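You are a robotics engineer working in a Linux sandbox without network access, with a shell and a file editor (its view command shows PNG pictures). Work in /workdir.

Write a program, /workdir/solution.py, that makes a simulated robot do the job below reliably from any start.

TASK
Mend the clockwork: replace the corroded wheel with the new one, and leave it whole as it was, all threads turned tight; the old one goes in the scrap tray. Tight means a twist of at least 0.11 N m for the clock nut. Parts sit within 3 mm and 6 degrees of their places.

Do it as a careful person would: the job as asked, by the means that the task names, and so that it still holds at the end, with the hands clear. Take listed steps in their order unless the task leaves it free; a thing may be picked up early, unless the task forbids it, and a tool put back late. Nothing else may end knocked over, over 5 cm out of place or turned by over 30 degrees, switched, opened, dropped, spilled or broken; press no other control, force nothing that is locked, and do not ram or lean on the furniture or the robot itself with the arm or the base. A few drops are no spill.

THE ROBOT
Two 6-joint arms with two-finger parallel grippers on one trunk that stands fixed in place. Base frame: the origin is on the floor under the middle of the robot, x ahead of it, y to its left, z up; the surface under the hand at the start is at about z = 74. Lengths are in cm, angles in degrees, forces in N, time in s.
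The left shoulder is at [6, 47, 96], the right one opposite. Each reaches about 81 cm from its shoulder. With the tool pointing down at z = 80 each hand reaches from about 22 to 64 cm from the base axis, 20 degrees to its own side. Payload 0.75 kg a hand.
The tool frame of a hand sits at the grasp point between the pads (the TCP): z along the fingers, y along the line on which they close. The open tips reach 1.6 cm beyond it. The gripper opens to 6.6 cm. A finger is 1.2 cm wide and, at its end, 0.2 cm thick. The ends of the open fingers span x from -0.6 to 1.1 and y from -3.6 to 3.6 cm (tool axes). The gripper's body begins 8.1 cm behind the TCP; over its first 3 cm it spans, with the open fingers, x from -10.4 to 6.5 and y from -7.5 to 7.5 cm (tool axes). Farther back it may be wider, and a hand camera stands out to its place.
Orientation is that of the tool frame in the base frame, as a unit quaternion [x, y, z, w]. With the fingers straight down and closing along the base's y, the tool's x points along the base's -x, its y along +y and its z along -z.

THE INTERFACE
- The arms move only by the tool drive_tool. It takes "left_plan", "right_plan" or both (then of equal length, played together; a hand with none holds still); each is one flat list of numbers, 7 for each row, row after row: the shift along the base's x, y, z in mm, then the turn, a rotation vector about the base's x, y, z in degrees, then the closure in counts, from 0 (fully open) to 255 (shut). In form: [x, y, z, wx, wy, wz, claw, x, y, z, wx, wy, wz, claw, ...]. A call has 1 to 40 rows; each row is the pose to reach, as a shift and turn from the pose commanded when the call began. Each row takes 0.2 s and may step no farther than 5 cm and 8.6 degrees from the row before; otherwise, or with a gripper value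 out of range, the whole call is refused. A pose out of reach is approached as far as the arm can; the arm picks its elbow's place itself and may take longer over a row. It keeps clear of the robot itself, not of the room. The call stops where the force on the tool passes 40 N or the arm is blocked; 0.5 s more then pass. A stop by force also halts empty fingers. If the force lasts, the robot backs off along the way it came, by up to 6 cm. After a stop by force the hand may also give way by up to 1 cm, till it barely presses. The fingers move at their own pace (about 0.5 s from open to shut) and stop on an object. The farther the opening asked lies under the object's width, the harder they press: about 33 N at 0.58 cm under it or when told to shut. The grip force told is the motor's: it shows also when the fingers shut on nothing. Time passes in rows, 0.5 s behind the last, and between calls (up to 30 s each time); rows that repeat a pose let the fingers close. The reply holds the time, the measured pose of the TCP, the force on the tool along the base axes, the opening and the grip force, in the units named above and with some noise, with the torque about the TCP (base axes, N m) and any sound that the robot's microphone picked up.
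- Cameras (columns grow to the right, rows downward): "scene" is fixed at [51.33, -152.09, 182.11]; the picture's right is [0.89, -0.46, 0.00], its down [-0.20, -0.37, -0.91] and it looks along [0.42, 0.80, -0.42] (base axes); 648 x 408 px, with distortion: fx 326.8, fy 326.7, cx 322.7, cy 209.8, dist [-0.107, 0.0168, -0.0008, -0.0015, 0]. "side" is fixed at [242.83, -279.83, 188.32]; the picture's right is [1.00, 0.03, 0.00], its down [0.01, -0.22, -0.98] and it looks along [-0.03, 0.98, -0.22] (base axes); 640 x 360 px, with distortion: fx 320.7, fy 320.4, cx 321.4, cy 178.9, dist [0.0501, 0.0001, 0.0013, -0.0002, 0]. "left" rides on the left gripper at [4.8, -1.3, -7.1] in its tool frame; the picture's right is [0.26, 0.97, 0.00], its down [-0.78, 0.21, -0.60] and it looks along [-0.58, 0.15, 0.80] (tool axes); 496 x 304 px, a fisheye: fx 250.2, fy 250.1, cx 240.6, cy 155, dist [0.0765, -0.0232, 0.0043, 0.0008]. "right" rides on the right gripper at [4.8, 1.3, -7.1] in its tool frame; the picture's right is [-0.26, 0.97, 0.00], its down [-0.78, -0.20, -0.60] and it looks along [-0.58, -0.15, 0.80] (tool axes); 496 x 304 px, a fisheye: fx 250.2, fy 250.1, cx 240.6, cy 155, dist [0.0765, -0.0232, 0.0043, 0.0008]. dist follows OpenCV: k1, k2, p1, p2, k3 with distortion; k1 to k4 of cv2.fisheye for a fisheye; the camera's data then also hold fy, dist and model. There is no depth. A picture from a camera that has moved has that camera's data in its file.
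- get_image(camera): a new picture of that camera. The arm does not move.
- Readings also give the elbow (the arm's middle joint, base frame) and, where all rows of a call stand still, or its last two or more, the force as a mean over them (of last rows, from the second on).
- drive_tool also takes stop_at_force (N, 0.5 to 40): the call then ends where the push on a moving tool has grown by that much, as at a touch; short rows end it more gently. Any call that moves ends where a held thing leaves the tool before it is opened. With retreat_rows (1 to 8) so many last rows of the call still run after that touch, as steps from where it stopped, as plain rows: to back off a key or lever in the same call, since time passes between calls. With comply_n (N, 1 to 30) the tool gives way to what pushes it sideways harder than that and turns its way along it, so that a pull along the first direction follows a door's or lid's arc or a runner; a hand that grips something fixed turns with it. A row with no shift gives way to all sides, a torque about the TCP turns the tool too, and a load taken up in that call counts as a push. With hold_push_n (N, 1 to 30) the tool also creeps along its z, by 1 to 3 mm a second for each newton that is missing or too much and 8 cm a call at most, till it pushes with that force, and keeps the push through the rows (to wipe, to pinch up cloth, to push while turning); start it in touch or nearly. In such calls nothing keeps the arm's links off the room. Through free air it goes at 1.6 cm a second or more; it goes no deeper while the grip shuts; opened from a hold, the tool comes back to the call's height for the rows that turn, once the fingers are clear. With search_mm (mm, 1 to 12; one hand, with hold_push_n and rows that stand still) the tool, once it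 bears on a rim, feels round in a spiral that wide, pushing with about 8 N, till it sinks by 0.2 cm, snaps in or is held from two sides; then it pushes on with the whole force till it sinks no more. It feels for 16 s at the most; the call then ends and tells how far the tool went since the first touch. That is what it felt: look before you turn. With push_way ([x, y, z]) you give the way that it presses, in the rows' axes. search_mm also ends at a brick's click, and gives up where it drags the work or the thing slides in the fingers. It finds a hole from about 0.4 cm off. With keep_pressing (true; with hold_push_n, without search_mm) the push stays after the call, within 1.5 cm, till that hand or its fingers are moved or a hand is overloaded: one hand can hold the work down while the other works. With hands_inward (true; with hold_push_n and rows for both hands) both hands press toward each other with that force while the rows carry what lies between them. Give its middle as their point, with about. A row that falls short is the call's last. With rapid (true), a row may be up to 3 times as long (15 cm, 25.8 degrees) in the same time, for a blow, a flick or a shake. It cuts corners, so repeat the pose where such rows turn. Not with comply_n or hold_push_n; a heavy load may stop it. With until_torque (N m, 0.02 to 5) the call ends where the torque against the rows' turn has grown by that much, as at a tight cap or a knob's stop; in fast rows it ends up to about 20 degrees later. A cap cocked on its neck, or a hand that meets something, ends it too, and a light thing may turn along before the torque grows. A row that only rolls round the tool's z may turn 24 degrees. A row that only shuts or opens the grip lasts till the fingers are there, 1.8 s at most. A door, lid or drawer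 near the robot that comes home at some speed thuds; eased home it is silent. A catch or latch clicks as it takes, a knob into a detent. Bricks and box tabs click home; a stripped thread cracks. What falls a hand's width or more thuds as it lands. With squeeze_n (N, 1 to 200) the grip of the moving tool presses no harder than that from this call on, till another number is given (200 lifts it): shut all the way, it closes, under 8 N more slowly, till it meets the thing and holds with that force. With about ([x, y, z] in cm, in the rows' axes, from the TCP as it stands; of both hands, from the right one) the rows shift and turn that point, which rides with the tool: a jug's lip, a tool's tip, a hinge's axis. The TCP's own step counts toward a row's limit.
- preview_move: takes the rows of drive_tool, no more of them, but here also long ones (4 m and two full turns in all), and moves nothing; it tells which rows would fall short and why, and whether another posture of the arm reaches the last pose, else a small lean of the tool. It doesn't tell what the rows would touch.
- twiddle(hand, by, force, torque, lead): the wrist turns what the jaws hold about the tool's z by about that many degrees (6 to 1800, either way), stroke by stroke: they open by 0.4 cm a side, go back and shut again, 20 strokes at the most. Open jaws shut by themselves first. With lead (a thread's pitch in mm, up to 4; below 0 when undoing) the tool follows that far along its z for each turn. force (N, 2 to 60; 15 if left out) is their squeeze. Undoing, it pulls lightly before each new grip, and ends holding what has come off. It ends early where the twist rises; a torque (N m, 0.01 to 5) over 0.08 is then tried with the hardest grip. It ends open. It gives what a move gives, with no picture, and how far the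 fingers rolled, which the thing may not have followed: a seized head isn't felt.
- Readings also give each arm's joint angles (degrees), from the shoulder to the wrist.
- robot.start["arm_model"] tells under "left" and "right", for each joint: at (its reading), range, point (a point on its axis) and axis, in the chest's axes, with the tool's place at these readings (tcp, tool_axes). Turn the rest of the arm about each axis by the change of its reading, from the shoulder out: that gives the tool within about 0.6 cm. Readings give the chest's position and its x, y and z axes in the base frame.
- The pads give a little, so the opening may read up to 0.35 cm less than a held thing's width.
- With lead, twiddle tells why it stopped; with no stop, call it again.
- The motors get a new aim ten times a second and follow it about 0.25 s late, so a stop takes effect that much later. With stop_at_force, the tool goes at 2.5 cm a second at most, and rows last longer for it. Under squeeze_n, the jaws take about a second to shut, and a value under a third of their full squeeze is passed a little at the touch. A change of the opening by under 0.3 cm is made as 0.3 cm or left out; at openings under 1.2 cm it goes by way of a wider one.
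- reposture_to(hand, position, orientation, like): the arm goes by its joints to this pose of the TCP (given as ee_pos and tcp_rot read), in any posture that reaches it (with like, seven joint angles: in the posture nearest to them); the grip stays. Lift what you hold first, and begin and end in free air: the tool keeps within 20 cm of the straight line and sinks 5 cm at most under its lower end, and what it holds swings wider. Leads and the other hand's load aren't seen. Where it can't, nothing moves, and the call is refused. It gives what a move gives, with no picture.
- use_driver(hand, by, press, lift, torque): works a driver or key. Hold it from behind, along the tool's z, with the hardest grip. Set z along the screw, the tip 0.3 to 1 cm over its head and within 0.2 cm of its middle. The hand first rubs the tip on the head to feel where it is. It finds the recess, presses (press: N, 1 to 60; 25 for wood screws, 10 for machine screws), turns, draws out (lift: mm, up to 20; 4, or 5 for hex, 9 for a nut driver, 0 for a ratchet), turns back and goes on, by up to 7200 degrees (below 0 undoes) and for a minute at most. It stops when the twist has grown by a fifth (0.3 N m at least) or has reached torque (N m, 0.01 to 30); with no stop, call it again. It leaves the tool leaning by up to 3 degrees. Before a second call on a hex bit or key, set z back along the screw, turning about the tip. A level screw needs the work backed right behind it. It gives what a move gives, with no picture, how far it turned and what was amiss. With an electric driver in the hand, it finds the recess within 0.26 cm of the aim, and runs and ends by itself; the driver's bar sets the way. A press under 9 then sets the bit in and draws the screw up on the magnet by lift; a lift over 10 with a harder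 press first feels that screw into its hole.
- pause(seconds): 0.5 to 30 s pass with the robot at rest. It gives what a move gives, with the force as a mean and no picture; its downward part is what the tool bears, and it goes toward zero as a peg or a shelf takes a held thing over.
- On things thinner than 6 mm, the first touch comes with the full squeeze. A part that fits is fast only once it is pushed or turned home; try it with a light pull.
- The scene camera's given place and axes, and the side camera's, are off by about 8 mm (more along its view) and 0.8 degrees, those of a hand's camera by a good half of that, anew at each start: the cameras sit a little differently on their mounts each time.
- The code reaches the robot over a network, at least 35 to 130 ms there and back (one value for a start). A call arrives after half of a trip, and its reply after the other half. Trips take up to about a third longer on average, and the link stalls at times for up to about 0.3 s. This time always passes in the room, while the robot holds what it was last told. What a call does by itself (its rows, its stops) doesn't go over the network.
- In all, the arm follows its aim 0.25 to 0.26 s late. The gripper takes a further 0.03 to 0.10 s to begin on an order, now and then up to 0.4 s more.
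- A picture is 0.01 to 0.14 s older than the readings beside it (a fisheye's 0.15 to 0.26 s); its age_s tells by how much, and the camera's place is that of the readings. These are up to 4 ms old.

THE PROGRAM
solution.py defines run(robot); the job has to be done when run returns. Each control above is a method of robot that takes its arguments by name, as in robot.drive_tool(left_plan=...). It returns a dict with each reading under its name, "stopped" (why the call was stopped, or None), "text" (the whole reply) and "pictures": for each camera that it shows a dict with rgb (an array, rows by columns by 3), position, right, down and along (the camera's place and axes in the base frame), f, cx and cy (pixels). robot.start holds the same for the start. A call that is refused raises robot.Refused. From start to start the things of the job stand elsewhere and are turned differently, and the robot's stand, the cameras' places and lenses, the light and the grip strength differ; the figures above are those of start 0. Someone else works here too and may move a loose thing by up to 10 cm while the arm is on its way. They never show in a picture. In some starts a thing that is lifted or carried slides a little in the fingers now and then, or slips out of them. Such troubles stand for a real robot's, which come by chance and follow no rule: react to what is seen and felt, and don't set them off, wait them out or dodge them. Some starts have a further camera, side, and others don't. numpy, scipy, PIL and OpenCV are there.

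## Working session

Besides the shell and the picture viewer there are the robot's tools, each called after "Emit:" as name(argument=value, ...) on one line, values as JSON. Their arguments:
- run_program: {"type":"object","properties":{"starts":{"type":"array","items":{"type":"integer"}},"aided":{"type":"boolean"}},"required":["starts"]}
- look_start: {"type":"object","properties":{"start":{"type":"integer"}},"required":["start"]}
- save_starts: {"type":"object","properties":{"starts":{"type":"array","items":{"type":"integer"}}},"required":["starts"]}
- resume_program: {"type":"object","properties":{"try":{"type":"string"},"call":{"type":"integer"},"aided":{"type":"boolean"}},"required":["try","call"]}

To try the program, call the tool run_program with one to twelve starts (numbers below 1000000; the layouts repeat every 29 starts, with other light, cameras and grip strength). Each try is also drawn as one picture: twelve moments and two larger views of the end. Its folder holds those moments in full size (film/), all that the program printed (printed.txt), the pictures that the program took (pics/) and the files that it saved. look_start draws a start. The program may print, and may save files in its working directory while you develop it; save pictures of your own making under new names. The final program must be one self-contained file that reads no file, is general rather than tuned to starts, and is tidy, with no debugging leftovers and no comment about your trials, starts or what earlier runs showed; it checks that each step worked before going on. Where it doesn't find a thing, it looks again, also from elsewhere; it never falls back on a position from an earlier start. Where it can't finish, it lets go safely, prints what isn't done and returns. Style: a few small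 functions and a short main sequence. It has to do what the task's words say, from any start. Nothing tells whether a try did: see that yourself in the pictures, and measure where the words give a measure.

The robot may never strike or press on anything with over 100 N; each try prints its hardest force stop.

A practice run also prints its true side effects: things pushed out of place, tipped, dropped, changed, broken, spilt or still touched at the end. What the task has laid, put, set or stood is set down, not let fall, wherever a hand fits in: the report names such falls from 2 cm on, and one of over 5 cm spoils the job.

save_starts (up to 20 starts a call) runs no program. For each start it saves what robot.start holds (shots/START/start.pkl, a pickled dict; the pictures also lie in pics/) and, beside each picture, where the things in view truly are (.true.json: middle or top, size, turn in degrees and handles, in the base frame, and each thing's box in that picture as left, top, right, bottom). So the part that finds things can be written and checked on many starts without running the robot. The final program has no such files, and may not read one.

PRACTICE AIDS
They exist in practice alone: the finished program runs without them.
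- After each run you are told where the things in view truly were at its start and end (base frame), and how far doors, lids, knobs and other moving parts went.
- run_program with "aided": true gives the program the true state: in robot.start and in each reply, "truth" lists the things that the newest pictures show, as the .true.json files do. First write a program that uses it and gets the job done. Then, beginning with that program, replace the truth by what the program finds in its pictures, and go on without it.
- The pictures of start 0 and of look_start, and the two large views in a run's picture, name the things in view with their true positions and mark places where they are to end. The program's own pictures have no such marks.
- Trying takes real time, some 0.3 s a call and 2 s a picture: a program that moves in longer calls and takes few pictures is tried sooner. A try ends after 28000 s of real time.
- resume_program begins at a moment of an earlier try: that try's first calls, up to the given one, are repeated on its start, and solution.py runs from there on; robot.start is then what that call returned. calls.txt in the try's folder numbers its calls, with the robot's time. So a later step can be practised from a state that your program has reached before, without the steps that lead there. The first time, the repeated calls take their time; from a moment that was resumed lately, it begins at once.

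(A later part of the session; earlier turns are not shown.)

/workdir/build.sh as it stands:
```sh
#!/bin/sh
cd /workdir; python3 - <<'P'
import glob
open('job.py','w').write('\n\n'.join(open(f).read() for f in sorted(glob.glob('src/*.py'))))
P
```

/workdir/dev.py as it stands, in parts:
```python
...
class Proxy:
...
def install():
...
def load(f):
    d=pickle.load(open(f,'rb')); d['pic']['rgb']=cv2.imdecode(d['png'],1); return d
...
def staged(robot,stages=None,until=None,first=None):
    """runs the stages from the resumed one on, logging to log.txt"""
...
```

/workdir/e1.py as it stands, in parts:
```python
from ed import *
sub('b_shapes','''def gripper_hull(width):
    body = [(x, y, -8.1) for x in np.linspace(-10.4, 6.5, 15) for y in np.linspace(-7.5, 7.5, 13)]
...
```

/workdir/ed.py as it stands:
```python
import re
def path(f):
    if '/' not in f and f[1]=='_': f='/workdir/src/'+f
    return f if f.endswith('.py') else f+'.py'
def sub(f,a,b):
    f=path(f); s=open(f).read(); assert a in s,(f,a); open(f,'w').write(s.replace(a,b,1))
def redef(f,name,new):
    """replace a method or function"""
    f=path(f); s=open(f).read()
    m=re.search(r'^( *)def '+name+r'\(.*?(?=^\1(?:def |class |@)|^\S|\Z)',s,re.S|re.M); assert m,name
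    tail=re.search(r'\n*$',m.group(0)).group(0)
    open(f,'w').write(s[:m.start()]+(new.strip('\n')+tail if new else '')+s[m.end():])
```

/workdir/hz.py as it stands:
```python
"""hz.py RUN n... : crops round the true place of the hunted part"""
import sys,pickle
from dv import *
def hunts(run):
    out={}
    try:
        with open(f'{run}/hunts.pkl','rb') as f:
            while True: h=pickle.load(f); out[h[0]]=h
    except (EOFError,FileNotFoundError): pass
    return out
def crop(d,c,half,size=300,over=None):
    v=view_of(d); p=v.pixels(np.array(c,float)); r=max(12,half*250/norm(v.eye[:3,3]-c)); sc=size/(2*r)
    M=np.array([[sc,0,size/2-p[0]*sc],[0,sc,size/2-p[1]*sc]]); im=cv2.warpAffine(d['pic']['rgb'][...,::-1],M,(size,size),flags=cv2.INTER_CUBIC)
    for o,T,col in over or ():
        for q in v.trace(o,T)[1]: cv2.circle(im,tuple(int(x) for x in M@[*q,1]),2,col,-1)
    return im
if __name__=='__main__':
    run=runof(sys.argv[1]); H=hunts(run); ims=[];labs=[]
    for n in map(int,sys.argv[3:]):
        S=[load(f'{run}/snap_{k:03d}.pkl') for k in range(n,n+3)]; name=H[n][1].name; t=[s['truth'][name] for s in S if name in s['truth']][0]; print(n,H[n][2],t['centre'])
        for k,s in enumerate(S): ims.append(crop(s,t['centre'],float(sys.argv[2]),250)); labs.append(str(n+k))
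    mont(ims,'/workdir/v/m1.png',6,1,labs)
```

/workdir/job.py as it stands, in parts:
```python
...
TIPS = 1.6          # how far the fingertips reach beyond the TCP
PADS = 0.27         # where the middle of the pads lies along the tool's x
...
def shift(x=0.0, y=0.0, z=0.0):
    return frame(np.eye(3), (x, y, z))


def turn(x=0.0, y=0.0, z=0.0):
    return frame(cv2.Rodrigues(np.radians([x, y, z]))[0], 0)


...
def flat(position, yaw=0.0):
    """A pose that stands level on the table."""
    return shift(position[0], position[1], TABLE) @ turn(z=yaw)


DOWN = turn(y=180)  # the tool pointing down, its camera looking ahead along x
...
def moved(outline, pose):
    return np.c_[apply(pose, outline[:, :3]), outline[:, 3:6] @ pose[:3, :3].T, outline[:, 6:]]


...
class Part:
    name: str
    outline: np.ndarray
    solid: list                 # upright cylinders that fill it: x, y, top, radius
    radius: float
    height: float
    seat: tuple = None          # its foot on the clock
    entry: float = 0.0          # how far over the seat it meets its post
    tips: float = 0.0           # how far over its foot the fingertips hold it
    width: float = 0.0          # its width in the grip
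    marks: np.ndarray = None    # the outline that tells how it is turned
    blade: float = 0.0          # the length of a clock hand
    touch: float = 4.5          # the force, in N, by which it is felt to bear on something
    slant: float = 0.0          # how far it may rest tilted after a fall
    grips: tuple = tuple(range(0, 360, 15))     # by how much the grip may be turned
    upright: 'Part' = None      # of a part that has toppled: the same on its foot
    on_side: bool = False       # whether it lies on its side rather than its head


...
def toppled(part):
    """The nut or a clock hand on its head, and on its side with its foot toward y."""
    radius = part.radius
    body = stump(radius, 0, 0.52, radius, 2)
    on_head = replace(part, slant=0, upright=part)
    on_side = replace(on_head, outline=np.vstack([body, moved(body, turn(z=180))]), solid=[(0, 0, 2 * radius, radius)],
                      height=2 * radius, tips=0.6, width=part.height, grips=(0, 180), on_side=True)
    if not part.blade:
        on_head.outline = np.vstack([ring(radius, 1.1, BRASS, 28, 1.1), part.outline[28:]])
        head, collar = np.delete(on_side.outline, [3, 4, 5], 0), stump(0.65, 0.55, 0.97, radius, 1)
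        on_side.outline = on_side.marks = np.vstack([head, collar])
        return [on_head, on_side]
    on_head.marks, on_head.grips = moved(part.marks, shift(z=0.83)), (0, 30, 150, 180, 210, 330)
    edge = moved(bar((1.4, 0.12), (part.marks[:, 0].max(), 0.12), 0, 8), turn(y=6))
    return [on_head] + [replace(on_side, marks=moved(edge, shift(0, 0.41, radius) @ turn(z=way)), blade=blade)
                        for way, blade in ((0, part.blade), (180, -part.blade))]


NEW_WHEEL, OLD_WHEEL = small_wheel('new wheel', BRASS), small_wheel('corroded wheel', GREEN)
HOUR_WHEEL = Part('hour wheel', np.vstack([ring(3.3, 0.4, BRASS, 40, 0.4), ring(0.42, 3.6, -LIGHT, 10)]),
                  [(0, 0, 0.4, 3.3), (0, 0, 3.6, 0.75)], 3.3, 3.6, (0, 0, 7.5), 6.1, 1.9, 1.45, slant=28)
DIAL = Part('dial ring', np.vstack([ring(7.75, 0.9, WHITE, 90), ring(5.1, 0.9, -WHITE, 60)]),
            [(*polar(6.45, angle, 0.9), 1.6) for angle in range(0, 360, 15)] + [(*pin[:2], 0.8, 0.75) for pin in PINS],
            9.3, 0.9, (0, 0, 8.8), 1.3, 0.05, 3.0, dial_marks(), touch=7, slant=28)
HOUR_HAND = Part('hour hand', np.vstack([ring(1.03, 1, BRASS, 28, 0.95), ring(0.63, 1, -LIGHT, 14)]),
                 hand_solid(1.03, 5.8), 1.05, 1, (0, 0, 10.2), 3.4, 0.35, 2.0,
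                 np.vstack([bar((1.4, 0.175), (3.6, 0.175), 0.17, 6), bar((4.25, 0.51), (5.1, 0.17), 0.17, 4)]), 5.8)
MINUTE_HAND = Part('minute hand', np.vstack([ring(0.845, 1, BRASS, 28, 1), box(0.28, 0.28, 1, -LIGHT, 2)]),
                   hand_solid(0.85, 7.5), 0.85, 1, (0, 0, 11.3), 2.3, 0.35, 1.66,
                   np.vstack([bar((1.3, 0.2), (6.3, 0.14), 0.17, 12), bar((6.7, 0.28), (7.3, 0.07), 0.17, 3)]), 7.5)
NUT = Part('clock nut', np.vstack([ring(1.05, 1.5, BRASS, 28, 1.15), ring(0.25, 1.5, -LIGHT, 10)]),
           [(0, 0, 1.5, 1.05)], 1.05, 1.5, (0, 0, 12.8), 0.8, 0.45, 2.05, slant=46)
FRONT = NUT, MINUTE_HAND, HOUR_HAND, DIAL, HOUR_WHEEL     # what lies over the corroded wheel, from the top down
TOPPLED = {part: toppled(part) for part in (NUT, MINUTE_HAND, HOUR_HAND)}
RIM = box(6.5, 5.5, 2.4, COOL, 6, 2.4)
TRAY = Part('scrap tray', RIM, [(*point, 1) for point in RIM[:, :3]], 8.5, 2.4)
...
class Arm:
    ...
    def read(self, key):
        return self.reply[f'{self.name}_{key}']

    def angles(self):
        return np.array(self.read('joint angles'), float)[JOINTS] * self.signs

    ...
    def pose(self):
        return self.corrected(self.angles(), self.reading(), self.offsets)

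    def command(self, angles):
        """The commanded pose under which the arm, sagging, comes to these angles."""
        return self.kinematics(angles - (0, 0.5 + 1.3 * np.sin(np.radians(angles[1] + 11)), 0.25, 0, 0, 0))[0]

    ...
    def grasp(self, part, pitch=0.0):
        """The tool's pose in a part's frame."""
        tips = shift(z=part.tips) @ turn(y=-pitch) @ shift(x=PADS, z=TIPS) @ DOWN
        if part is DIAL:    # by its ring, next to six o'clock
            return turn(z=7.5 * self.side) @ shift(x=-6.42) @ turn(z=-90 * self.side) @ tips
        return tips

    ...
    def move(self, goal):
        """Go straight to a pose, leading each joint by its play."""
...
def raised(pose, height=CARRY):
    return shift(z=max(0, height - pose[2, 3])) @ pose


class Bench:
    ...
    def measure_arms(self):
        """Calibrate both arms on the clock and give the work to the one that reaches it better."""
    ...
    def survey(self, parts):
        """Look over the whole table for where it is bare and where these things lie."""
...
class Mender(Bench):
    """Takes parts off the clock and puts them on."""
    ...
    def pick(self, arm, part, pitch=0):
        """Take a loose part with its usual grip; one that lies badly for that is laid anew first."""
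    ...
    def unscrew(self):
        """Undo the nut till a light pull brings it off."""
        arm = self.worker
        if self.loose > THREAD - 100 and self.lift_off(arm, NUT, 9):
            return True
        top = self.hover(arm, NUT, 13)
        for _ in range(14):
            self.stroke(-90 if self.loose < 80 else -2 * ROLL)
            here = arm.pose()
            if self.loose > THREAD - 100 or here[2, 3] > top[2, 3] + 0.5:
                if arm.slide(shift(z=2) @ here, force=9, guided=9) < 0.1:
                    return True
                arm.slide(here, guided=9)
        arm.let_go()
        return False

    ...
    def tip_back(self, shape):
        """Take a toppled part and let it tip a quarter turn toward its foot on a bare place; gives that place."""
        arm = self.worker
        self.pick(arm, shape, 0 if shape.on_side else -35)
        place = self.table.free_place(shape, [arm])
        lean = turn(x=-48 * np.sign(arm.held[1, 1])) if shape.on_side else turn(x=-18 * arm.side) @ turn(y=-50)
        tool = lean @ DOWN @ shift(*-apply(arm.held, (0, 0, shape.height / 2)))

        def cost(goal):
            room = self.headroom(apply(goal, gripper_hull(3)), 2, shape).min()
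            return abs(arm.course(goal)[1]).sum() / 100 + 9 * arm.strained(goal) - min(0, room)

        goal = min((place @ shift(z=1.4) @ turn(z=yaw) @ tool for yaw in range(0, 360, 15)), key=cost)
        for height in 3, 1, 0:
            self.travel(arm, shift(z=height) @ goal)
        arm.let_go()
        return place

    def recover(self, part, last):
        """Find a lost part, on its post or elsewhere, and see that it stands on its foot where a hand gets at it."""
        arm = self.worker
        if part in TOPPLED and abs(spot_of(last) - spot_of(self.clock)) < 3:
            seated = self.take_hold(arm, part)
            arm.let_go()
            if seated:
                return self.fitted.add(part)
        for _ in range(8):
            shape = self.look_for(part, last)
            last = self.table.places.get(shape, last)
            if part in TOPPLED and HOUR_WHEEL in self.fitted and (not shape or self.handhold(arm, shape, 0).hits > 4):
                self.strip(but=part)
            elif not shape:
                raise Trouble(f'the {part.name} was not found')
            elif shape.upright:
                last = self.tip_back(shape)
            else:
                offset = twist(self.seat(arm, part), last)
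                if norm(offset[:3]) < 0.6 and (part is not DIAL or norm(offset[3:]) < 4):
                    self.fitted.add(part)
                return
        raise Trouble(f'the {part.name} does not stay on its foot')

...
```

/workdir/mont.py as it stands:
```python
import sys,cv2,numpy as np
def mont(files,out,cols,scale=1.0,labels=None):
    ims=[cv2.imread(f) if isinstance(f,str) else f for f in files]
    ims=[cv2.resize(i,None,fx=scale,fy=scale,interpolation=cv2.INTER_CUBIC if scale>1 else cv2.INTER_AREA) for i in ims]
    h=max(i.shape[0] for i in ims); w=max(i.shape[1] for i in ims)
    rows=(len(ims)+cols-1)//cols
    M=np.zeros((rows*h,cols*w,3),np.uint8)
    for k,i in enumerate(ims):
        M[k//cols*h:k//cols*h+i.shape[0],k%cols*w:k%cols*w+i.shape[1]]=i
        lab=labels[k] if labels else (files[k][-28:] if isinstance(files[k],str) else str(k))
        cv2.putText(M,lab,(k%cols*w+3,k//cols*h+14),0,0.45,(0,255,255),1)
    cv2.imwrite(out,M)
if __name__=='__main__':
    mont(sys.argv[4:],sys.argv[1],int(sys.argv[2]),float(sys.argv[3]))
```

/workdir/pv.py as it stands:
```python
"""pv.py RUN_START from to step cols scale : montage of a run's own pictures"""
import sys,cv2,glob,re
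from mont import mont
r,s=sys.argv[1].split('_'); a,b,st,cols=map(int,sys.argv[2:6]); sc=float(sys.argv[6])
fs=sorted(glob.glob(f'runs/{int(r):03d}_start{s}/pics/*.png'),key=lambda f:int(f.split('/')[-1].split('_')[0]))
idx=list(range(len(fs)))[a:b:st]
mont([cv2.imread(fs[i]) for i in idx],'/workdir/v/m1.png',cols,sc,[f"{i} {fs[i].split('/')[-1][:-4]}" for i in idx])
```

View /workdir/v/m1.png

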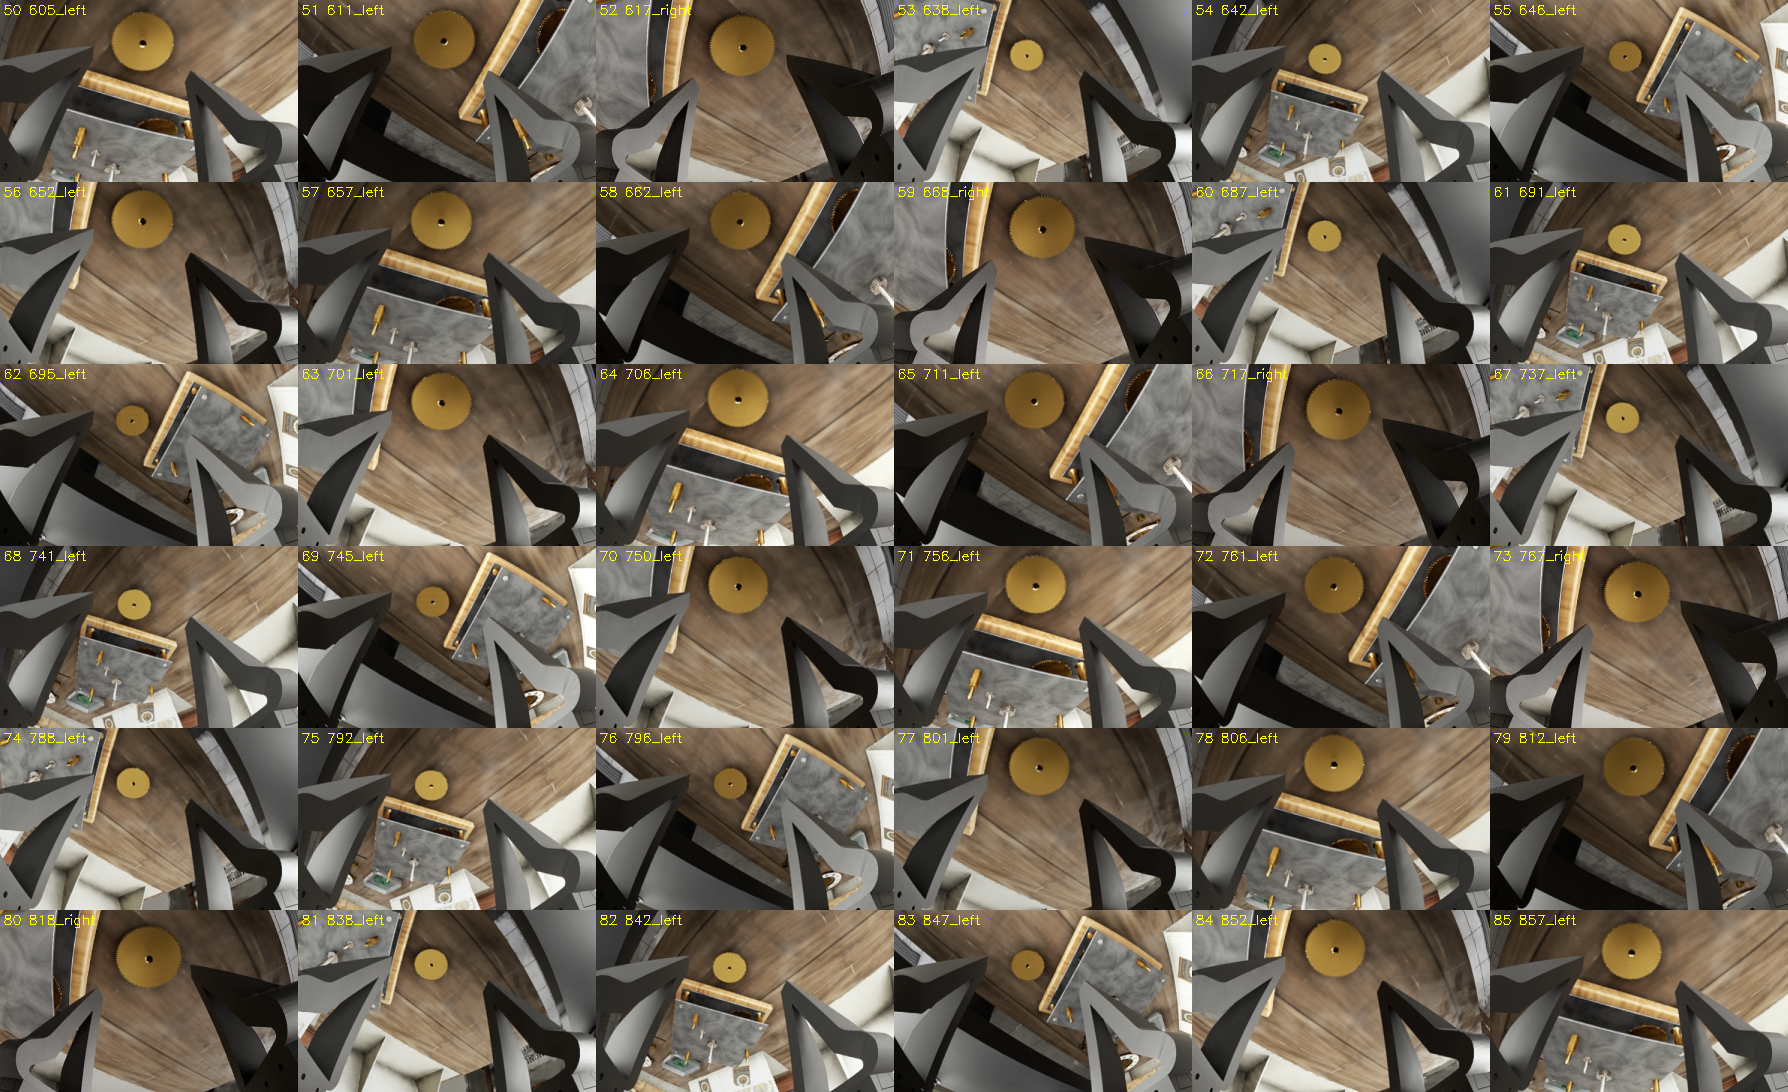

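```bash
cd /workdir && cat src/c_vision.py src/e_table.py
```

```text
# ---------------------------------------------------------------- seeing

class View:
    """A picture from a hand's camera, with the place it was taken from."""

    def __init__(self, picture, tool, mount):
        self.lens, self.tool, self.eye = picture, tool, tool @ mount
        self.rgb = picture['rgb'].astype(np.float32)
        self.hidden = np.pad(np.zeros(np.subtract(self.rgb.shape[:2], 6), np.uint8), 3, constant_values=1)

    def gilded(self):
        """The same view with its glare given the colour of brass."""
        view = copy(self)
        view.rgb = self.rgb - np.maximum(self.rgb[..., 1:2] - 205, 0) * np.float32([0, 0, 2])
        return view

    def pixels(self, points):
        x, y, z = np.moveaxis(apply(inv(self.eye), points), -1, 0)
        radius = np.hypot(x, y) + 1e-9
        angle = np.minimum(np.arctan2(radius, z), 1.4)
        scale = angle * np.polyval([*self.lens['dist'][::-1], 1], angle * angle) / radius
        u, v = self.lens['cx'] + self.lens['f'] * scale * x, self.lens['cy'] + self.lens['fy'] * scale * y
        return np.nan_to_num(np.stack([u, v], -1), nan=-99.0)

    def hide(self, points):
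        """Leave out what lies behind the hull of these points."""
        hull = cv2.convexHull(self.pixels(points).round().astype(np.int32))
        cv2.fillConvexPoly(self.hidden, hull, 1)
        cv2.polylines(self.hidden, [hull], True, 1, 4)

    def without(self, points):
        view = copy(self)
        view.hidden = self.hidden.copy()
        view.hide(points)
        return view

    def shows(self, pixels):
        u, v = np.moveaxis(np.clip(pixels.round().astype(int), 0, np.subtract(self.hidden.shape[::-1], 1)), -1, 0)
        return self.hidden[v, u] == 0

    def colours(self, pixels):
        chunks = np.array_split(pixels.astype(np.float32), len(pixels) // 30000 + 1)
        return np.vstack([cv2.remap(self.rgb, chunk, None, cv2.INTER_LINEAR, borderMode=cv2.BORDER_REPLICATE)
                          for chunk in chunks])

    def trace(self, outline, pose, shifts=0.0):
        """Where an outline's points show from here, and their runs in the picture."""
        placed = moved(outline, pose)
        points, runs = placed[:, :3] + shifts, placed[:, 3:6]
        facing = (np.cross(runs, pose[:3, 2]) * (self.eye[:3, 3] - points)).sum(-1) > 0
        points = points - np.where(facing, outline[:, 9], 0)[..., None] * pose[:3, 2]
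        pixels = self.pixels(points)
        return points, pixels, (self.pixels(points + 0.1 * runs) - pixels) * 10

    def match(self, outline, pose, shifts, width):
        """For each shift of an outline, how many of its pieces have their colour on their left, and how many show."""
        _, pixels, runs = self.trace(outline, pose, shifts)
        gap = runs[..., ::-1] * (-width, width) / norm(outline[:, 3:6], axis=1, keepdims=True)
        left, right = self.colours(pixels - gap), self.colours(pixels + gap)
        contrast = ((left - right) * outline[:, 6:9]).sum(-1) / ((left + right).mean(-1) / 2 + 20)
        shown = self.shows(pixels - gap) & self.shows(pixels + gap)
        return (np.clip(contrast / 0.15, -1, 1) * shown).sum(1), shown.sum(1)

    def edges(self, pixels, runs, colour, reach):
        """For each piece of outline its normal, the distance to the best edge, and whether there is one."""
        normals = runs[:, ::-1] * (-1, 1) / (norm(runs, axis=1, keepdims=True) + 1e-9)
        steps = np.arange(-reach - 2, reach + 2.1, 0.5)
        across = pixels[:, None] + steps[:, None] * normals[:, None]
        profile = np.mean([self.colours(across + part * runs[:, None]) for part in np.linspace(-0.4, 0.4, 5)], 0)
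        slope = -2 * gaussian_filter1d((profile * colour[:, None]).sum(-1), 1.4, order=1)
        before, middle, after = slope[:, :-2], slope[:, 1:-1], slope[:, 2:]
        steps = steps[1:-1]
        peaks = (middle >= before) & (middle > after) & (middle > 2.5) & (abs(steps) <= reach)
        best = np.arange(len(pixels)), (peaks * middle * np.exp(-0.5 * (steps / reach) ** 2)).argmax(1)
        fine = 0.25 * (before - after)[best] / np.minimum((before - 2 * middle + after)[best], -1e-6)
        return normals, steps[best[1]] + fine, peaks[best]


def search(views, outline, pose, span, step, yaws=(0,), allowed=None):
    """The best place for an outline within span of a pose, and how well it matches there (1: fully)."""
    grid = np.arange(-span, span + step / 2, step)
    shifts = np.stack(np.meshgrid(grid, grid, 0.0), -1).reshape(-1, 1, 3)
    if allowed:
        shifts = shifts[allowed(pose[:3, 3] + shifts[:, 0])]
    best, best_score = pose, 0.0
    for yaw in yaws if len(shifts) else ():
        matched, shown = np.sum([view.match(outline, pose @ turn(z=yaw), shifts, step) for view in views], 0)
        scores = matched / np.maximum(shown, 0.6 * len(outline) * len(views))
        if scores.max() > best_score:
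            best, best_score = shift(*shifts[scores.argmax(), 0]) @ pose @ turn(z=yaw), scores.max()
    return best, best_score


def fit(sights, pose, about, doubt, reaches=(8, 5, 3, 2, 2)):
    """Move a pose till its outlines lie on edges; gives it with the share of the outline that does.

    sights are pairs of a view and an outline. doubt tells how far the pose may be off, in cm along and
    degrees round the axes of the frame `about`.
    """
    def posed(change):
        return about @ shift(*change[:3]) @ turn(*change[3:]) @ inv(about) @ pose

    change, stiffness = np.zeros(6), 1 / np.asarray(doubt, float)
    for reach in reaches:
        rows, shown = [], 0
        for view, outline in sights:
            points, pixels, runs = view.trace(outline, posed(change))
            normals, offsets, found = view.edges(pixels, runs, outline[:, 6:9], reach)
            local = apply(inv(posed(change)), points)
            slopes = [((view.pixels(apply(posed(change + d), local)) - pixels) * normals).sum(1) / 1e-3
                      for d in 1e-3 * np.eye(6)]
            rows.append(np.column_stack([*slopes, offsets])[found & view.shows(pixels)])
            shown += max(view.shows(pixels).sum(), len(outline) / 6)
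        rows, step = np.vstack(rows), np.zeros(6)
        for _ in range(6):
            weights = 1 / np.hypot(1, (rows[:, 6] - rows[:, :6] @ step) / max(0.4, reach / 5))
            system = np.vstack([rows * weights[:, None], np.c_[np.diag(stiffness), -stiffness * change]])
            step = np.linalg.lstsq(system[:, :6], system[:, 6], rcond=None)[0]
        change += step
    return posed(change), (abs(rows[:, 6] - rows[:, :6] @ step) < 1).sum() / shown


def settle(views, part, pose, about, doubt, yaws, reaches=(6, 4, 3, 2, 2), least=0.4):
    """Fit a part's outline, then find its turn among yaws by its marks and fit both."""
    fitted, share = fit([(view, part.outline) for view in views], pose, about, doubt, reaches)
    if part.marks is None:
        return fitted, share
    turned, score = search(views, part.marks, fitted, 0, 0.13, yaws)
    if score < least:
        return fitted, 0.0
    return fit([(view, np.vstack([part.outline, part.marks])) for view in views], turned, about, doubt, (3, 2, 2))
# ---------------------------------------------------------------- the table
# Places on the table are complex numbers here, x + iy.

CELLS = np.arange(10, 85)[:, None] + 1j * np.arange(-75, 76)
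TRUNK = CELLS.real < 16
TURNS = np.exp(1j * np.radians(np.arange(0, 360, 15)))
BODY = np.array(underside(5))


def spot_of(pose):
    return pose[0, 3] + 1j * pose[1, 3]


def points_at(spots, z=TABLE):
    return np.stack(np.broadcast_arrays(np.real(spots), np.imag(spots), z), -1)


def lies_flat(pose):
    return pose[2, 3] < TABLE + 0.9 and tilt(pose) < 3


def cells_in(pose, x, y):
    return (abs(apply(inv(pose), points_at(CELLS))[..., :2]) < (x, y)).all(-1)


def wood_cells(view, clock):
    """The cells that show the colour of the table round the clock."""
    pixels = view.pixels(points_at(CELLS))
    red, green, blue = np.moveaxis(cv2.GaussianBlur(view.colours(pixels), (0, 0), 0.6), -1, 0)
    warmth, shown = (red - blue) / (red + blue + 20), view.shows(pixels)
    away = CELLS - spot_of(clock)
    sample = shown & (abs(abs(away) - 23) < 7) & (abs(away.real) < 13)
    if sample.sum() < 30:
        return np.zeros_like(shown)
    return shown & (warmth > np.median(warmth[sample]) - 0.065) & (green < 1.5 * np.median(green[sample]))


def distance_to(cells, spots):
    """How far places are from a set of cells (below zero inside it)."""
    field = distance_transform_edt(~cells) - distance_transform_edt(cells)
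    spots = spots - CELLS[0, 0]
    return map_coordinates(field, [spots.real, spots.imag], order=1, mode='nearest') - 0.5


class Table:
    """Where the table is bare, where the loose things lie, and the room kept for those that are to come."""

    def __init__(self):
        self.clock, self.places, self.kept = np.eye(4), {}, {}
        self.wood = np.zeros(CELLS.shape, bool)

    def standing(self):
        """The cells behind the clock that are neither bare nor the tray: things stand there."""
        tray = cells_in(self.places[TRAY], 8, 7) if TRAY in self.places else False
        return binary_opening(~(self.wood | tray) & (CELLS.real > self.clock[0, 3] + 12), np.ones((3, 5)))

    def apart(self, spots, but):
        """How far places are from the clock and from the loose things other than those named."""
        gaps = [distance_to(cells_in(self.clock, 11.5, 11.5), spots)]
        for part, pose in {**self.kept, **self.places}.items():
            if part not in but:
                gaps += [abs(spots - complex(*apply(pose, (x, 0, 0))[:2])) - part.radius
                         for x in np.linspace(0, part.blade, 3)]
        return np.min(gaps, 0)

    def in_the_way(self, part):
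        """Whether a loose part lies on something, or in the room kept for the dial."""
        if part not in self.places:
            return False
        gap = abs(spot_of(self.places[part]) - spot_of(self.kept[DIAL])) - DIAL.radius - part.radius
        return not lies_flat(self.places[part]) or DIAL not in self.places and gap < 0.5

    def elbow_room(self, tips, ahead, outward, lean, height):
        """How far the gripper's body stays from the clock, with its fingertips so high and leaning outward."""
        way = np.exp(1j * np.angle(outward))[..., None]
        body = ahead[:, None] * (BODY @ (-1, 1j, 0)) / way
        leaning = (body.real + 1j * (TIPS - BODY[:, 2])) * np.exp(1j * np.radians(lean))[..., None]     # out and up
        spots, heights = tips[..., None] + way * (leaning.real + 1j * body.imag), leaning.imag + height
        from_posts = abs(spots - spot_of(self.clock)) - np.where(heights < 10.2, 9, 2)
        return np.where(heights < 7.3, distance_to(cells_in(self.clock, 9.6, 9.6), spots), from_posts).min(-1)

    def awkwardness(self, arm, part, spots, beside=True):
        """For each place and turn of a part, how badly a hand gets at it; beside the clock, that is in its way too."""
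        grasp = arm.grasp(part) @ DOWN
        tcp, ahead = spots[:, None] + TURNS * spot_of(grasp), TURNS * np.exp(1j * np.radians(heading(grasp)))
        outward, lean = tcp - complex(*arm.shoulder[:2]), arm.lean(points_at(tcp, TABLE + 3))
        room = distance_to(self.standing() | TRUNK, tcp[..., None] + ahead[:, None] * (BODY @ (-1, 1j, 0))).min(-1)
        if beside:
            room = np.minimum(room, self.elbow_room(tcp, ahead, outward, lean, part.tips))
        roll = np.degrees(abs(np.angle(ahead / outward)))
        lean += arm.lean(points_at(spots, TABLE + 4))[:, None]
        cramped = np.maximum(0, 1.5 - room) + np.maximum(0, 25 - tcp.real) + np.maximum(0, 27 - abs(outward))
        return 10 * cramped + lean * (0.3 + lean / 20 + roll / 30) + roll / 60 + 100 * (roll > 140)

    def facing(self, arm, part, pose):
        """A round part's pose, turned the way in which a hand gets at it best."""
        best = self.awkwardness(arm, part, np.array([spot_of(pose)]))[0].argmin()
        return shift(*pose[:3, 3]) @ turn(z=np.degrees(np.angle(TURNS[best])))

    def best_place(self, part, arms, turned=0, but=()):
        """The best bare place for a part that these arms get at, also with a grip turned by so much, and its cost."""
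        spots = CELLS[self.wood & (CELLS.real < self.clock[0, 3] + 14)]
        body = spots[:, None, None] + TURNS[:, None] * np.linspace(0, part.blade, 3)
        gap = np.minimum(self.apart(body, [part, part.upright, *but]), distance_to(self.standing(), body)) - part.radius
        gap = np.minimum(gap, distance_to(~self.wood, body) - min(part.radius, 4.5)).min(-1)
        spots, gap = spots[gap.max(1) > 0.5], gap[gap.max(1) > 0.5]
        if not len(spots):
            return None, np.inf
        cost = 6 * np.maximum(0, 2.8 - gap) + 0.1 * abs(spots - spot_of(self.clock))[:, None]
        cost += 0.3 * np.maximum(0, spots.real - self.clock[0, 3] - 3)[:, None]
        for arm in arms:
            awkward = self.awkwardness(arm, part, spots)
            both = np.maximum(awkward, np.roll(awkward, -turned // 15, 1))
            cost += awkward.min(1, keepdims=True) if part.marks is None else both
        where, way = np.unravel_index(cost.argmin(), cost.shape)
        return flat(points_at(spots[where]), np.degrees(np.angle(TURNS[way]))), cost.min()

    def free_place(self, part, arms, turned=0, but=()):
        place, cost = self.best_place(part, arms, turned, but)
        if cost > 150:
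            raise Trouble(f'there is no room for the {part.name}')
        return place
```

```bash
cd /workdir && python3 pv.py 81_163 40 52 1 4 0.9; awk '/get_image/{n++; if(n>36&&n<50) print n+3": "$0}' runs/081_start163/calls.txt | tr '\n' ';'
```

```text
40: 469 546.7 s get_image;41: 474 553.0 s get_image;42: 479 563.2 s get_image;43: 493 575.4 s get_image;44: 515 604.3 s get_image;45: 525 613.5 s get_image;46: 537 631.2 s get_image;47: 541 637.1 s get_image;48: 545 643.1 s get_image;49: 551 660.9 s get_image;50: 556 669.3 s get_image;51: 561 677.9 s get_image;52: 567 693.8 s get_image;
```

View /workdir/v/m1.png

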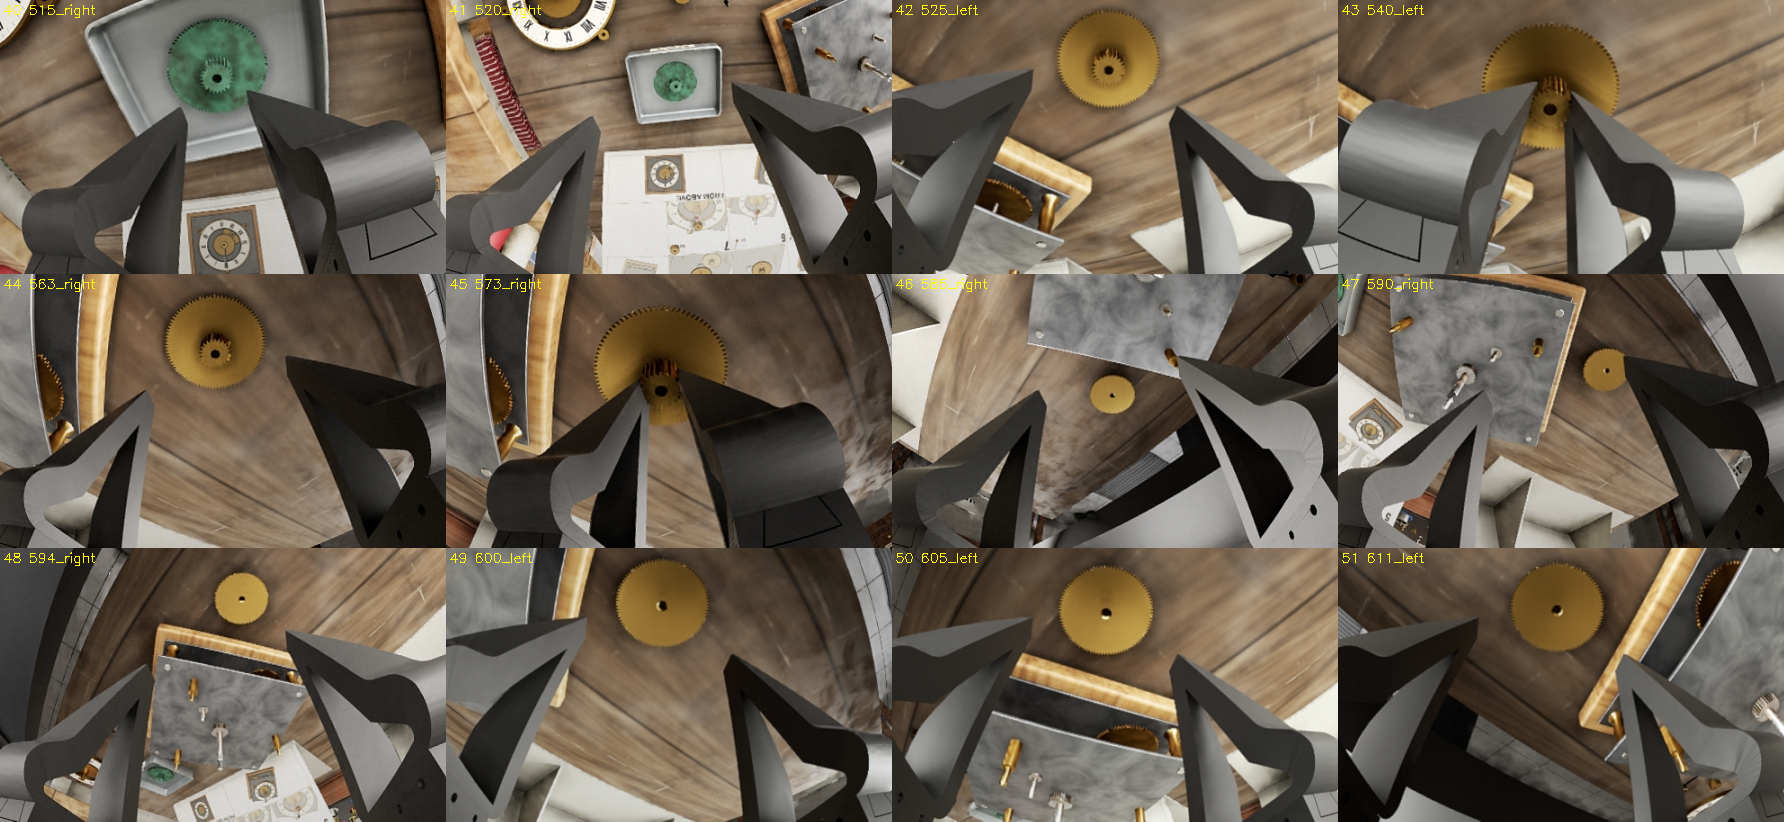

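```bash
cd /workdir && cat x9.py; sed -n 520,538p runs/081_start163/calls.txt | tr '\n' ';'; cat hy.py | head -40; cat dv.py | head -40
```

```text
import sys; sys.path.insert(0,'/workdir')
import dev
from dev import *
def begin(robot):
    install(); P[0]=p=Proxy(robot); B[0]=b=pickle.load(open('/workdir/runs/070_start139/state_fit_wheel.pkl','rb'))[2]
    for a in b.arms: a.robot=p; a.reply=robot.start; a.aim=a.command(a.angles()); a.claw=0
    return b,None
dev.begin=begin
def first(b):
    t=b.table; b.busy=b.worker
    t.places.update({MINUTE_HAND:flat((30.3,14.2),-89)@shift(x=-3.3),HOUR_HAND:flat((51.3,40.7),15)@shift(x=-2.3),NUT:flat((31.4,2.1))})
    t.places.pop(HOUR_WHEEL); b.fitted.add(HOUR_WHEEL); b.finished=frozenset([HOUR_WHEEL]); b.fell=(DIAL,flat((48.2,9.3))@shift(z=15))
def dial(b): b.put_back(DIAL)
def run(robot): staged(robot,stages=[('x',None)]*5+[('dial',dial)],first=first)
520 609.2 s drive_tool;521 610.0 s drive_tool;522 610.7 s drive_tool;523 612.1 s drive_tool;524 613.4 s drive_tool;525 613.5 s get_image;526 615.1 s drive_tool;527 616.3 s drive_tool;528 617.9 s drive_tool;529 619.2 s drive_tool;530 620.0 s drive_tool;531 621.3 s drive_tool;532 622.5 s drive_tool;533 623.8 s drive_tool;534 628.2 s drive_tool;535 629.6 s drive_tool;536 631.1 s drive_tool;537 631.2 s get_image;538 634.8 s drive_tool;"""hy.py RUN n... : rerun hunts offline and overlay"""
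from hz import *
_B={}
def case(run,n):
    run=runof(run); h=hunts(run)[n]
    if run not in _B: _B[run]=pickle.load(open(glob.glob(run+'/state_*.pkl')[0],'rb'))[2]
    b=_B[run]; b.clock,b.fitted,b.table.places=h[3:]
    S=[load(f'{run}/snap_{k:03d}.pkl') for k in range(n,n+3)]; t=([s['truth'][h[1].name] for s in S if h[1].name in s['truth']]+[None])[0]
    return b,h[1],S,h[2],t
if __name__=='__main__':
    ims=[];labs=[]
    for n in map(int,sys.argv[2:]):
        b,part,S,args,t=case(sys.argv[1],n); sc,sh,p=b.hunt([view_of(s) for s in S],part,*args)
        print(n,sh,'%.2f'%sc,p[:3,3],'yaw %.0f tilt %.0f'%(heading(p),tilt(p)),t and (t['centre'],t['yaw']+90,t['tilt']))
        for k,s in enumerate(S): ims.append(crop(s,p[:3,3]+(0,0,1),2.2,250,[(sh.outline,p,(0,0,255))]+[(sh.marks,p,(255,0,0))]*(sh.marks is not None))); labs.append(str(n+k))
    mont(ims,'/workdir/v/m1.png',6,1,labs)
"""dv.py RUN cols scale n...  draws the fits of those pictures (n or n:k for k-th fit)"""
import sys,pickle,glob
from dev import *
from mont import mont
def fits(run):
    out=[]
    try:
        with open(f'{run}/fits.pkl','rb') as f:
            while True: out.append(pickle.load(f))
    except (EOFError,FileNotFoundError): pass
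    return out
def draw(v,outline,T,im,sc,col=(0,0,255),hid=None):
    _,px,_=v.trace(outline,T)
    ok=v.shows(px) if hid is None else ~hid[np.clip(px[:,1].round().astype(int),0,303),np.clip(px[:,0].round().astype(int),0,495)]
    for p,o in zip(px,ok):
        if o: cv2.circle(im,tuple(int(x) for x in ((p+.5)*sc-.5)*16),int(10+3*sc),col,-1,cv2.LINE_AA,4)
def runof(r): return r if '/' in r else (glob.glob(f'/workdir/runs/{int(r.split("_")[0]):03d}_start{r.split("_")[1]}') if '_' in r else glob.glob(f'/workdir/runs/{int(r):03d}_*'))[0]
if __name__=='__main__':
    run=runof(sys.argv[1]); cols=int(sys.argv[2]); sc=float(sys.argv[3]); F=fits(run); ims=[]; labs=[]; crop='c' in sys.argv; plain='p' in sys.argv
    for a in sys.argv[4:]:
        if a in 'cp': continue
        for n in (range(int(a.split('-')[0]),int(a.split('-')[1])+1) if '-' in a else [int(a)]):
            d=load(f'{run}/snap_{n:03d}.pkl'); v=view_of(d); im=cv2.resize(d['pic']['rgb'][...,::-1],None,fx=sc,fy=sc,interpolation=cv2.INTER_CUBIC)
            last={}
            for f in F:
                if f[1]==n and 'mount' not in f[0]: last[f[0]]=f
            if not plain:
              for f,col in zip(last.values(),((0,0,255),(255,0,255),(0,255,0),(255,255,0))): draw(v,f[2],f[4],im,sc,col,np.unpackbits(f[5]).reshape(304,496)>0)
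            if crop: im=im[:int(220*sc),int(130*sc):int(350*sc)]
            ims.append(im); labs.append(f"{n} {d['tag'].split('<',1)[-1]}")
    mont(ims,'/workdir/v/m1.png',cols,1,labs)
```

```bash
cd /workdir && python3 - <<'P'
from ed import *
sub('b_shapes','''    """The nut or a clock hand on its head, and on its side with its foot toward y."""
    radius = part.radius
''','''    """A part on its head; the nut or a clock hand also on its side, with its foot toward y."""
    radius = part.radius
    if radius > 2:      # a wheel that stands on its pinion is taken across its rim
        outline = np.vstack([moved(part.outline[:40], shift(z=1.4)), part.outline[40:]])
        return [replace(part, outline=outline, solid=[(0, 0, 1.7, 3.1)], tips=1.55, bite=0.7, width=6.1, upright=part)]
''')
sub('b_shapes','''    width: float = 0.0 ''','''    bite: float = 0.0           # how far they reach past that point
    width: float = 0.0 ''')
sub('b_shapes',"for part in (NUT, MINUTE_HAND, HOUR_HAND)}","for part in (NUT, MINUTE_HAND, HOUR_HAND, NEW_WHEEL, OLD_WHEEL)}")
sub('d_arm',"shift(x=PADS, z=TIPS) @ DOWN","shift(x=PADS, z=TIPS - part.bite) @ DOWN")
sub('g_work',"""        arm = self.worker
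        self.pick(arm, shape, 0 if shape.on_side else -35)
""","""        arm, (pitch, swing) = self.worker, (-50, -57) if shape.radius > 2 else (-35, -50)
        self.pick(arm, shape, 0 if shape.on_side else pitch)
""")
sub('g_work',"@ turn(y=-50)","@ turn(y=swing)")
sub('g_work',"goal = min((place @ shift(z=1.4) @ turn(z=yaw) @ tool for yaw in range(0, 360, 15)), key=cost)","goal = min((place @ shift(z=max(1.4, shape.radius + 0.3)) @ turn(z=yaw) @ tool for yaw in range(0, 360, 15)),\n                   key=cost)")
sub('g_work',"""        arm = self.worker
        if part in TOPPLED and abs(""","""        arm, small = self.worker, part.radius < 2
        if small and abs(""")
sub('g_work',"if part in TOPPLED and HOUR_WHEEL","if small and HOUR_WHEEL")
# 'bite' must not shift the positional fields
s=open('src/b_shapes.py').read()
l="    bite: float = 0.0           # how far they reach past that point\n"
s=s.replace(l,'').replace("    touch: float","    bite: float = 0.0           # how far the fingertips reach past the point at which they hold it\n    touch: float")
open('src/b_shapes.py','w').write(s)
P
./build.sh; awk 'length>120' job.py
cat > x12.py <<'P'
import sys; sys.path.insert(0,'/workdir')
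import dev
from dev import *
def begin(robot):
    install(); P[0]=p=Proxy(robot); s=p.start
    p.start=pickle.load(open('/workdir/shots/163/start.pkl','rb')); B[0]=b=Mender(p); p.start=s
    for a in b.arms: a.reply=s; a.aim=a.command(a.angles()); a.claw=0
    return b,None
dev.begin=begin
def setup(b):
    b.fitted=set(); b.clock=flat((42.7,-14.1),25); b.busy=b.arms[1]; b.busy.move(raised(b.busy.pose()))
    b.measure_arms(); b.survey([TRAY]); t=b.table
    t.places.update({MINUTE_HAND:flat((32.6,-34.2),16)@shift(x=-3.3),HOUR_HAND:flat((28.5,-28.7),44)@shift(x=-2.3),NUT:flat((34.6,-39.1)),
        HOUR_WHEEL:flat((31.5,-55.1)),DIAL:flat((31.3,-55.7),-90)@shift(x=-0.7),OLD_WHEEL:flat((46.9,-41.1))@shift(z=0.4)})
    t.kept={p:t.places[p] for p in (DIAL,MINUTE_HAND,HOUR_HAND,NUT)}; t.kept[OLD_WHEEL]=flat((33,1))
def run(robot): staged(robot,stages=[('setup',setup)])
P
cp x12.py solution.py
```

```text
(no output)
```

Emit:
save_starts(starts=[163])

```text
shots/163: start.pkl, pics/000_scene.true.json, pics/000_right.true.json, pics/000_left.true.json, pics/000_side.true.json
```

Emit:
resume_program(try="081_start163", call=533, aided=true)

```text
start 163: the program ran to its end; ended at 744 s after 86 calls; force stops 0; side effects: none; picture: runs/083_start163/film.png
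truly, at the start (base frame, cm): clock movement middle [42.7, -14.1, 80.8], turned -65.0 degrees; hour wheel middle [42.7, -14.1, 83.3], turned -65.0 degrees; new wheel middle [39.9, 6.8, 74.9], turned 134.0 degrees; dial ring middle [43.4, -13.8, 83.2], turned -65.0 degrees; minute hand middle [45.7, -12.7, 85.8], turned -65.0 degrees; hour hand middle [44.8, -13.1, 84.7], turned -65.0 degrees; clock nut middle [42.7, -14.1, 87.1], turned -65.0 degrees; corroded wheel middle [38.8, -12.7, 81.7], turned -65.0 degrees; scrap tray top [47.0, -41.0, 74.4], turned -90.0 degrees; scrap tray middle [47.0, -41.0, 75.2], turned -90.0 degrees; leaflet middle [69.7, -34.8, 87.3], turned -93.0 degrees
truly, at the end (base frame, cm): clock movement middle [42.7, -14.1, 80.8], turned -65.0 degrees; hour wheel middle [31.5, -55.1, 75.8], turned -116.0 degrees; new wheel middle [34.2, 0.4, 74.9], turned -43.0 degrees; dial ring middle [31.3, -55.7, 74.4], turned -180.0 degrees; minute hand middle [32.6, -34.2, 74.5], turned -74.0 degrees; hour hand middle [28.5, -28.7, 74.5], turned -46.0 degrees; clock nut middle [34.6, -39.1, 74.7], turned -38.0 degrees; corroded wheel middle [46.9, -41.1, 75.3], turned -45.0 degrees; scrap tray top [47.0, -41.0, 74.4], turned -90.0 degrees; scrap tray middle [47.0, -41.0, 75.2], turned -90.0 degrees
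truly, parts that move: wool winder cone turns from 0 (shut) to 360 (open) degrees: 0 at the start, 0 to 0 on the way, 0 at the end
done setup  lost [] calls 86 pics 25 real 103
```

```bash
cd /workdir && cp old/solution_081.py solution.py; d=$(ls -d runs/*start163 | tail -1); echo $d; grep -E 'STATE|truth new|calibrate.*share' $d/log.txt | cut -c1-200
```

```text
runs/083_start163
      truth new wheel [34.2, 0.4, 74.9] yaw 47 tilt 180 z [74.0, 75.7]
  [5] fit calibrate<measure_arms<attempt share 0.51 at [ 41.63 -12.19  75.05] yaw 21.2 tilt 4.6 moved [-1.33  0.53  1.02  0.24 -4.58 -0.87]
  [6] fit calibrate<measure_arms<attempt share 0.45 at [ 39.37 -14.22  72.33] yaw 25.4 tilt 7.6 moved [ 3.58 -1.8  -1.75 -5.9  -4.74  2.38]
  [7] fit calibrate<measure_arms<attempt share 0.69 at [ 40.02 -14.58  73.84] yaw 22.9 tilt 0.2 moved [ 0.19 -0.3  -0.16  0.2  -0.01 -0.  ]
  [8] fit calibrate<measure_arms<attempt share 0.40 at [ 34.72 -16.9   73.67] yaw 8.8 tilt 6.0 moved [ 0.39 -0.04 -0.38  0.4  -6.01  0.15]
  [12] fit calibrate<measure_arms<attempt share 0.56 at [ 41.15 -13.99  73.78] yaw 24.5 tilt 5.7 moved [-0.34  0.08 -0.27  0.1  -5.73  3.74]
  [13] fit calibrate<measure_arms<attempt share 0.50 at [ 37.92 -17.02  74.46] yaw 15.0 tilt 3.6 moved [-0.7   0.01  0.45 -3.2   1.69 -2.04]
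  [14] fit calibrate<measure_arms<attempt share 0.67 at [ 38.75 -16.65  73.46] yaw 22.6 tilt 2.1 moved [ 0.36  0.07 -0.54  1.92 -0.94  0.82]
  [15] fit calibrate<measure_arms<attempt share 0.88 at [ 41.49 -14.99  76.07] yaw 23.4 tilt 5.5 moved [-0.37 -0.8   2.03  1.22  5.39  2.35]
  [16] fit calibrate<measure_arms<attempt share 0.95 at [ 40.82 -14.66  74.44] yaw 22.5 tilt 5.8 moved [ 0.56  0.15  0.39 -0.98  5.77 -0.44]
  [17] fit calibrate<measure_arms<attempt share 0.95 at [ 43.   -16.03  74.1 ] yaw 22.4 tilt 2.3 moved [ 0.5  -0.13  0.09 -0.17  2.31  0.6 ]
  [18] fit calibrate<measure_arms<attempt share 0.99 at [ 45.47 -17.62  74.04] yaw 22.6 tilt 0.8 moved [ 0.01  0.07  0.04 -0.24  0.74  0.07]
=== STATE setup t=744.2 calls 86
```

```bash
cd /workdir && cat > solution.py <<'P'
import sys; sys.path.insert(0,'/workdir')
from dev import *
def run(robot): staged(robot,until='make_room')
P
```

```text
(no output)
```

Emit:
run_program(starts=[163], aided=true)

```text
start 163: the program ran to its end; ended at 111 s after 82 calls; force stops 0; side effects: none; picture: runs/084_start163/film.png
truly, at the start (base frame, cm): clock movement middle [42.7, -14.1, 80.8], turned -65.0 degrees; hour wheel middle [42.7, -14.1, 83.3], turned -65.0 degrees; new wheel middle [39.9, 6.8, 74.9], turned 134.0 degrees; dial ring middle [43.4, -13.8, 83.2], turned -65.0 degrees; minute hand middle [45.7, -12.7, 85.8], turned -65.0 degrees; hour hand middle [44.8, -13.1, 84.7], turned -65.0 degrees; clock nut middle [42.7, -14.1, 87.1], turned -65.0 degrees; corroded wheel middle [38.8, -12.7, 81.7], turned -65.0 degrees; scrap tray top [47.0, -41.0, 74.4], turned -90.0 degrees; scrap tray middle [47.0, -41.0, 75.2], turned -90.0 degrees; leaflet middle [69.7, -34.8,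 87.3], turned -93.0 degrees
truly, at the end (base frame, cm): clock movement middle [42.7, -14.1, 80.8], turned -65.0 degrees; hour wheel middle [42.7, -14.1, 83.3], turned -65.0 degrees; new wheel middle [39.9, 6.8, 74.9], turned 134.0 degrees; dial ring middle [43.4, -13.8, 83.2], turned -65.0 degrees; minute hand middle [45.7, -12.7, 85.8], turned -65.0 degrees; hour hand middle [44.8, -13.1, 84.7], turned -65.0 degrees; clock nut middle [42.7, -14.1, 87.1], turned -65.0 degrees; corroded wheel middle [38.8, -12.7, 81.7], turned -65.0 degrees; scrap tray top [47.0, -41.0, 74.4], turned -90.0 degrees; scrap tray middle [47.0, -41.0, 75.2], turned -90.0 degrees
done make_room  lost [] calls 82 pics 24 real 91
```

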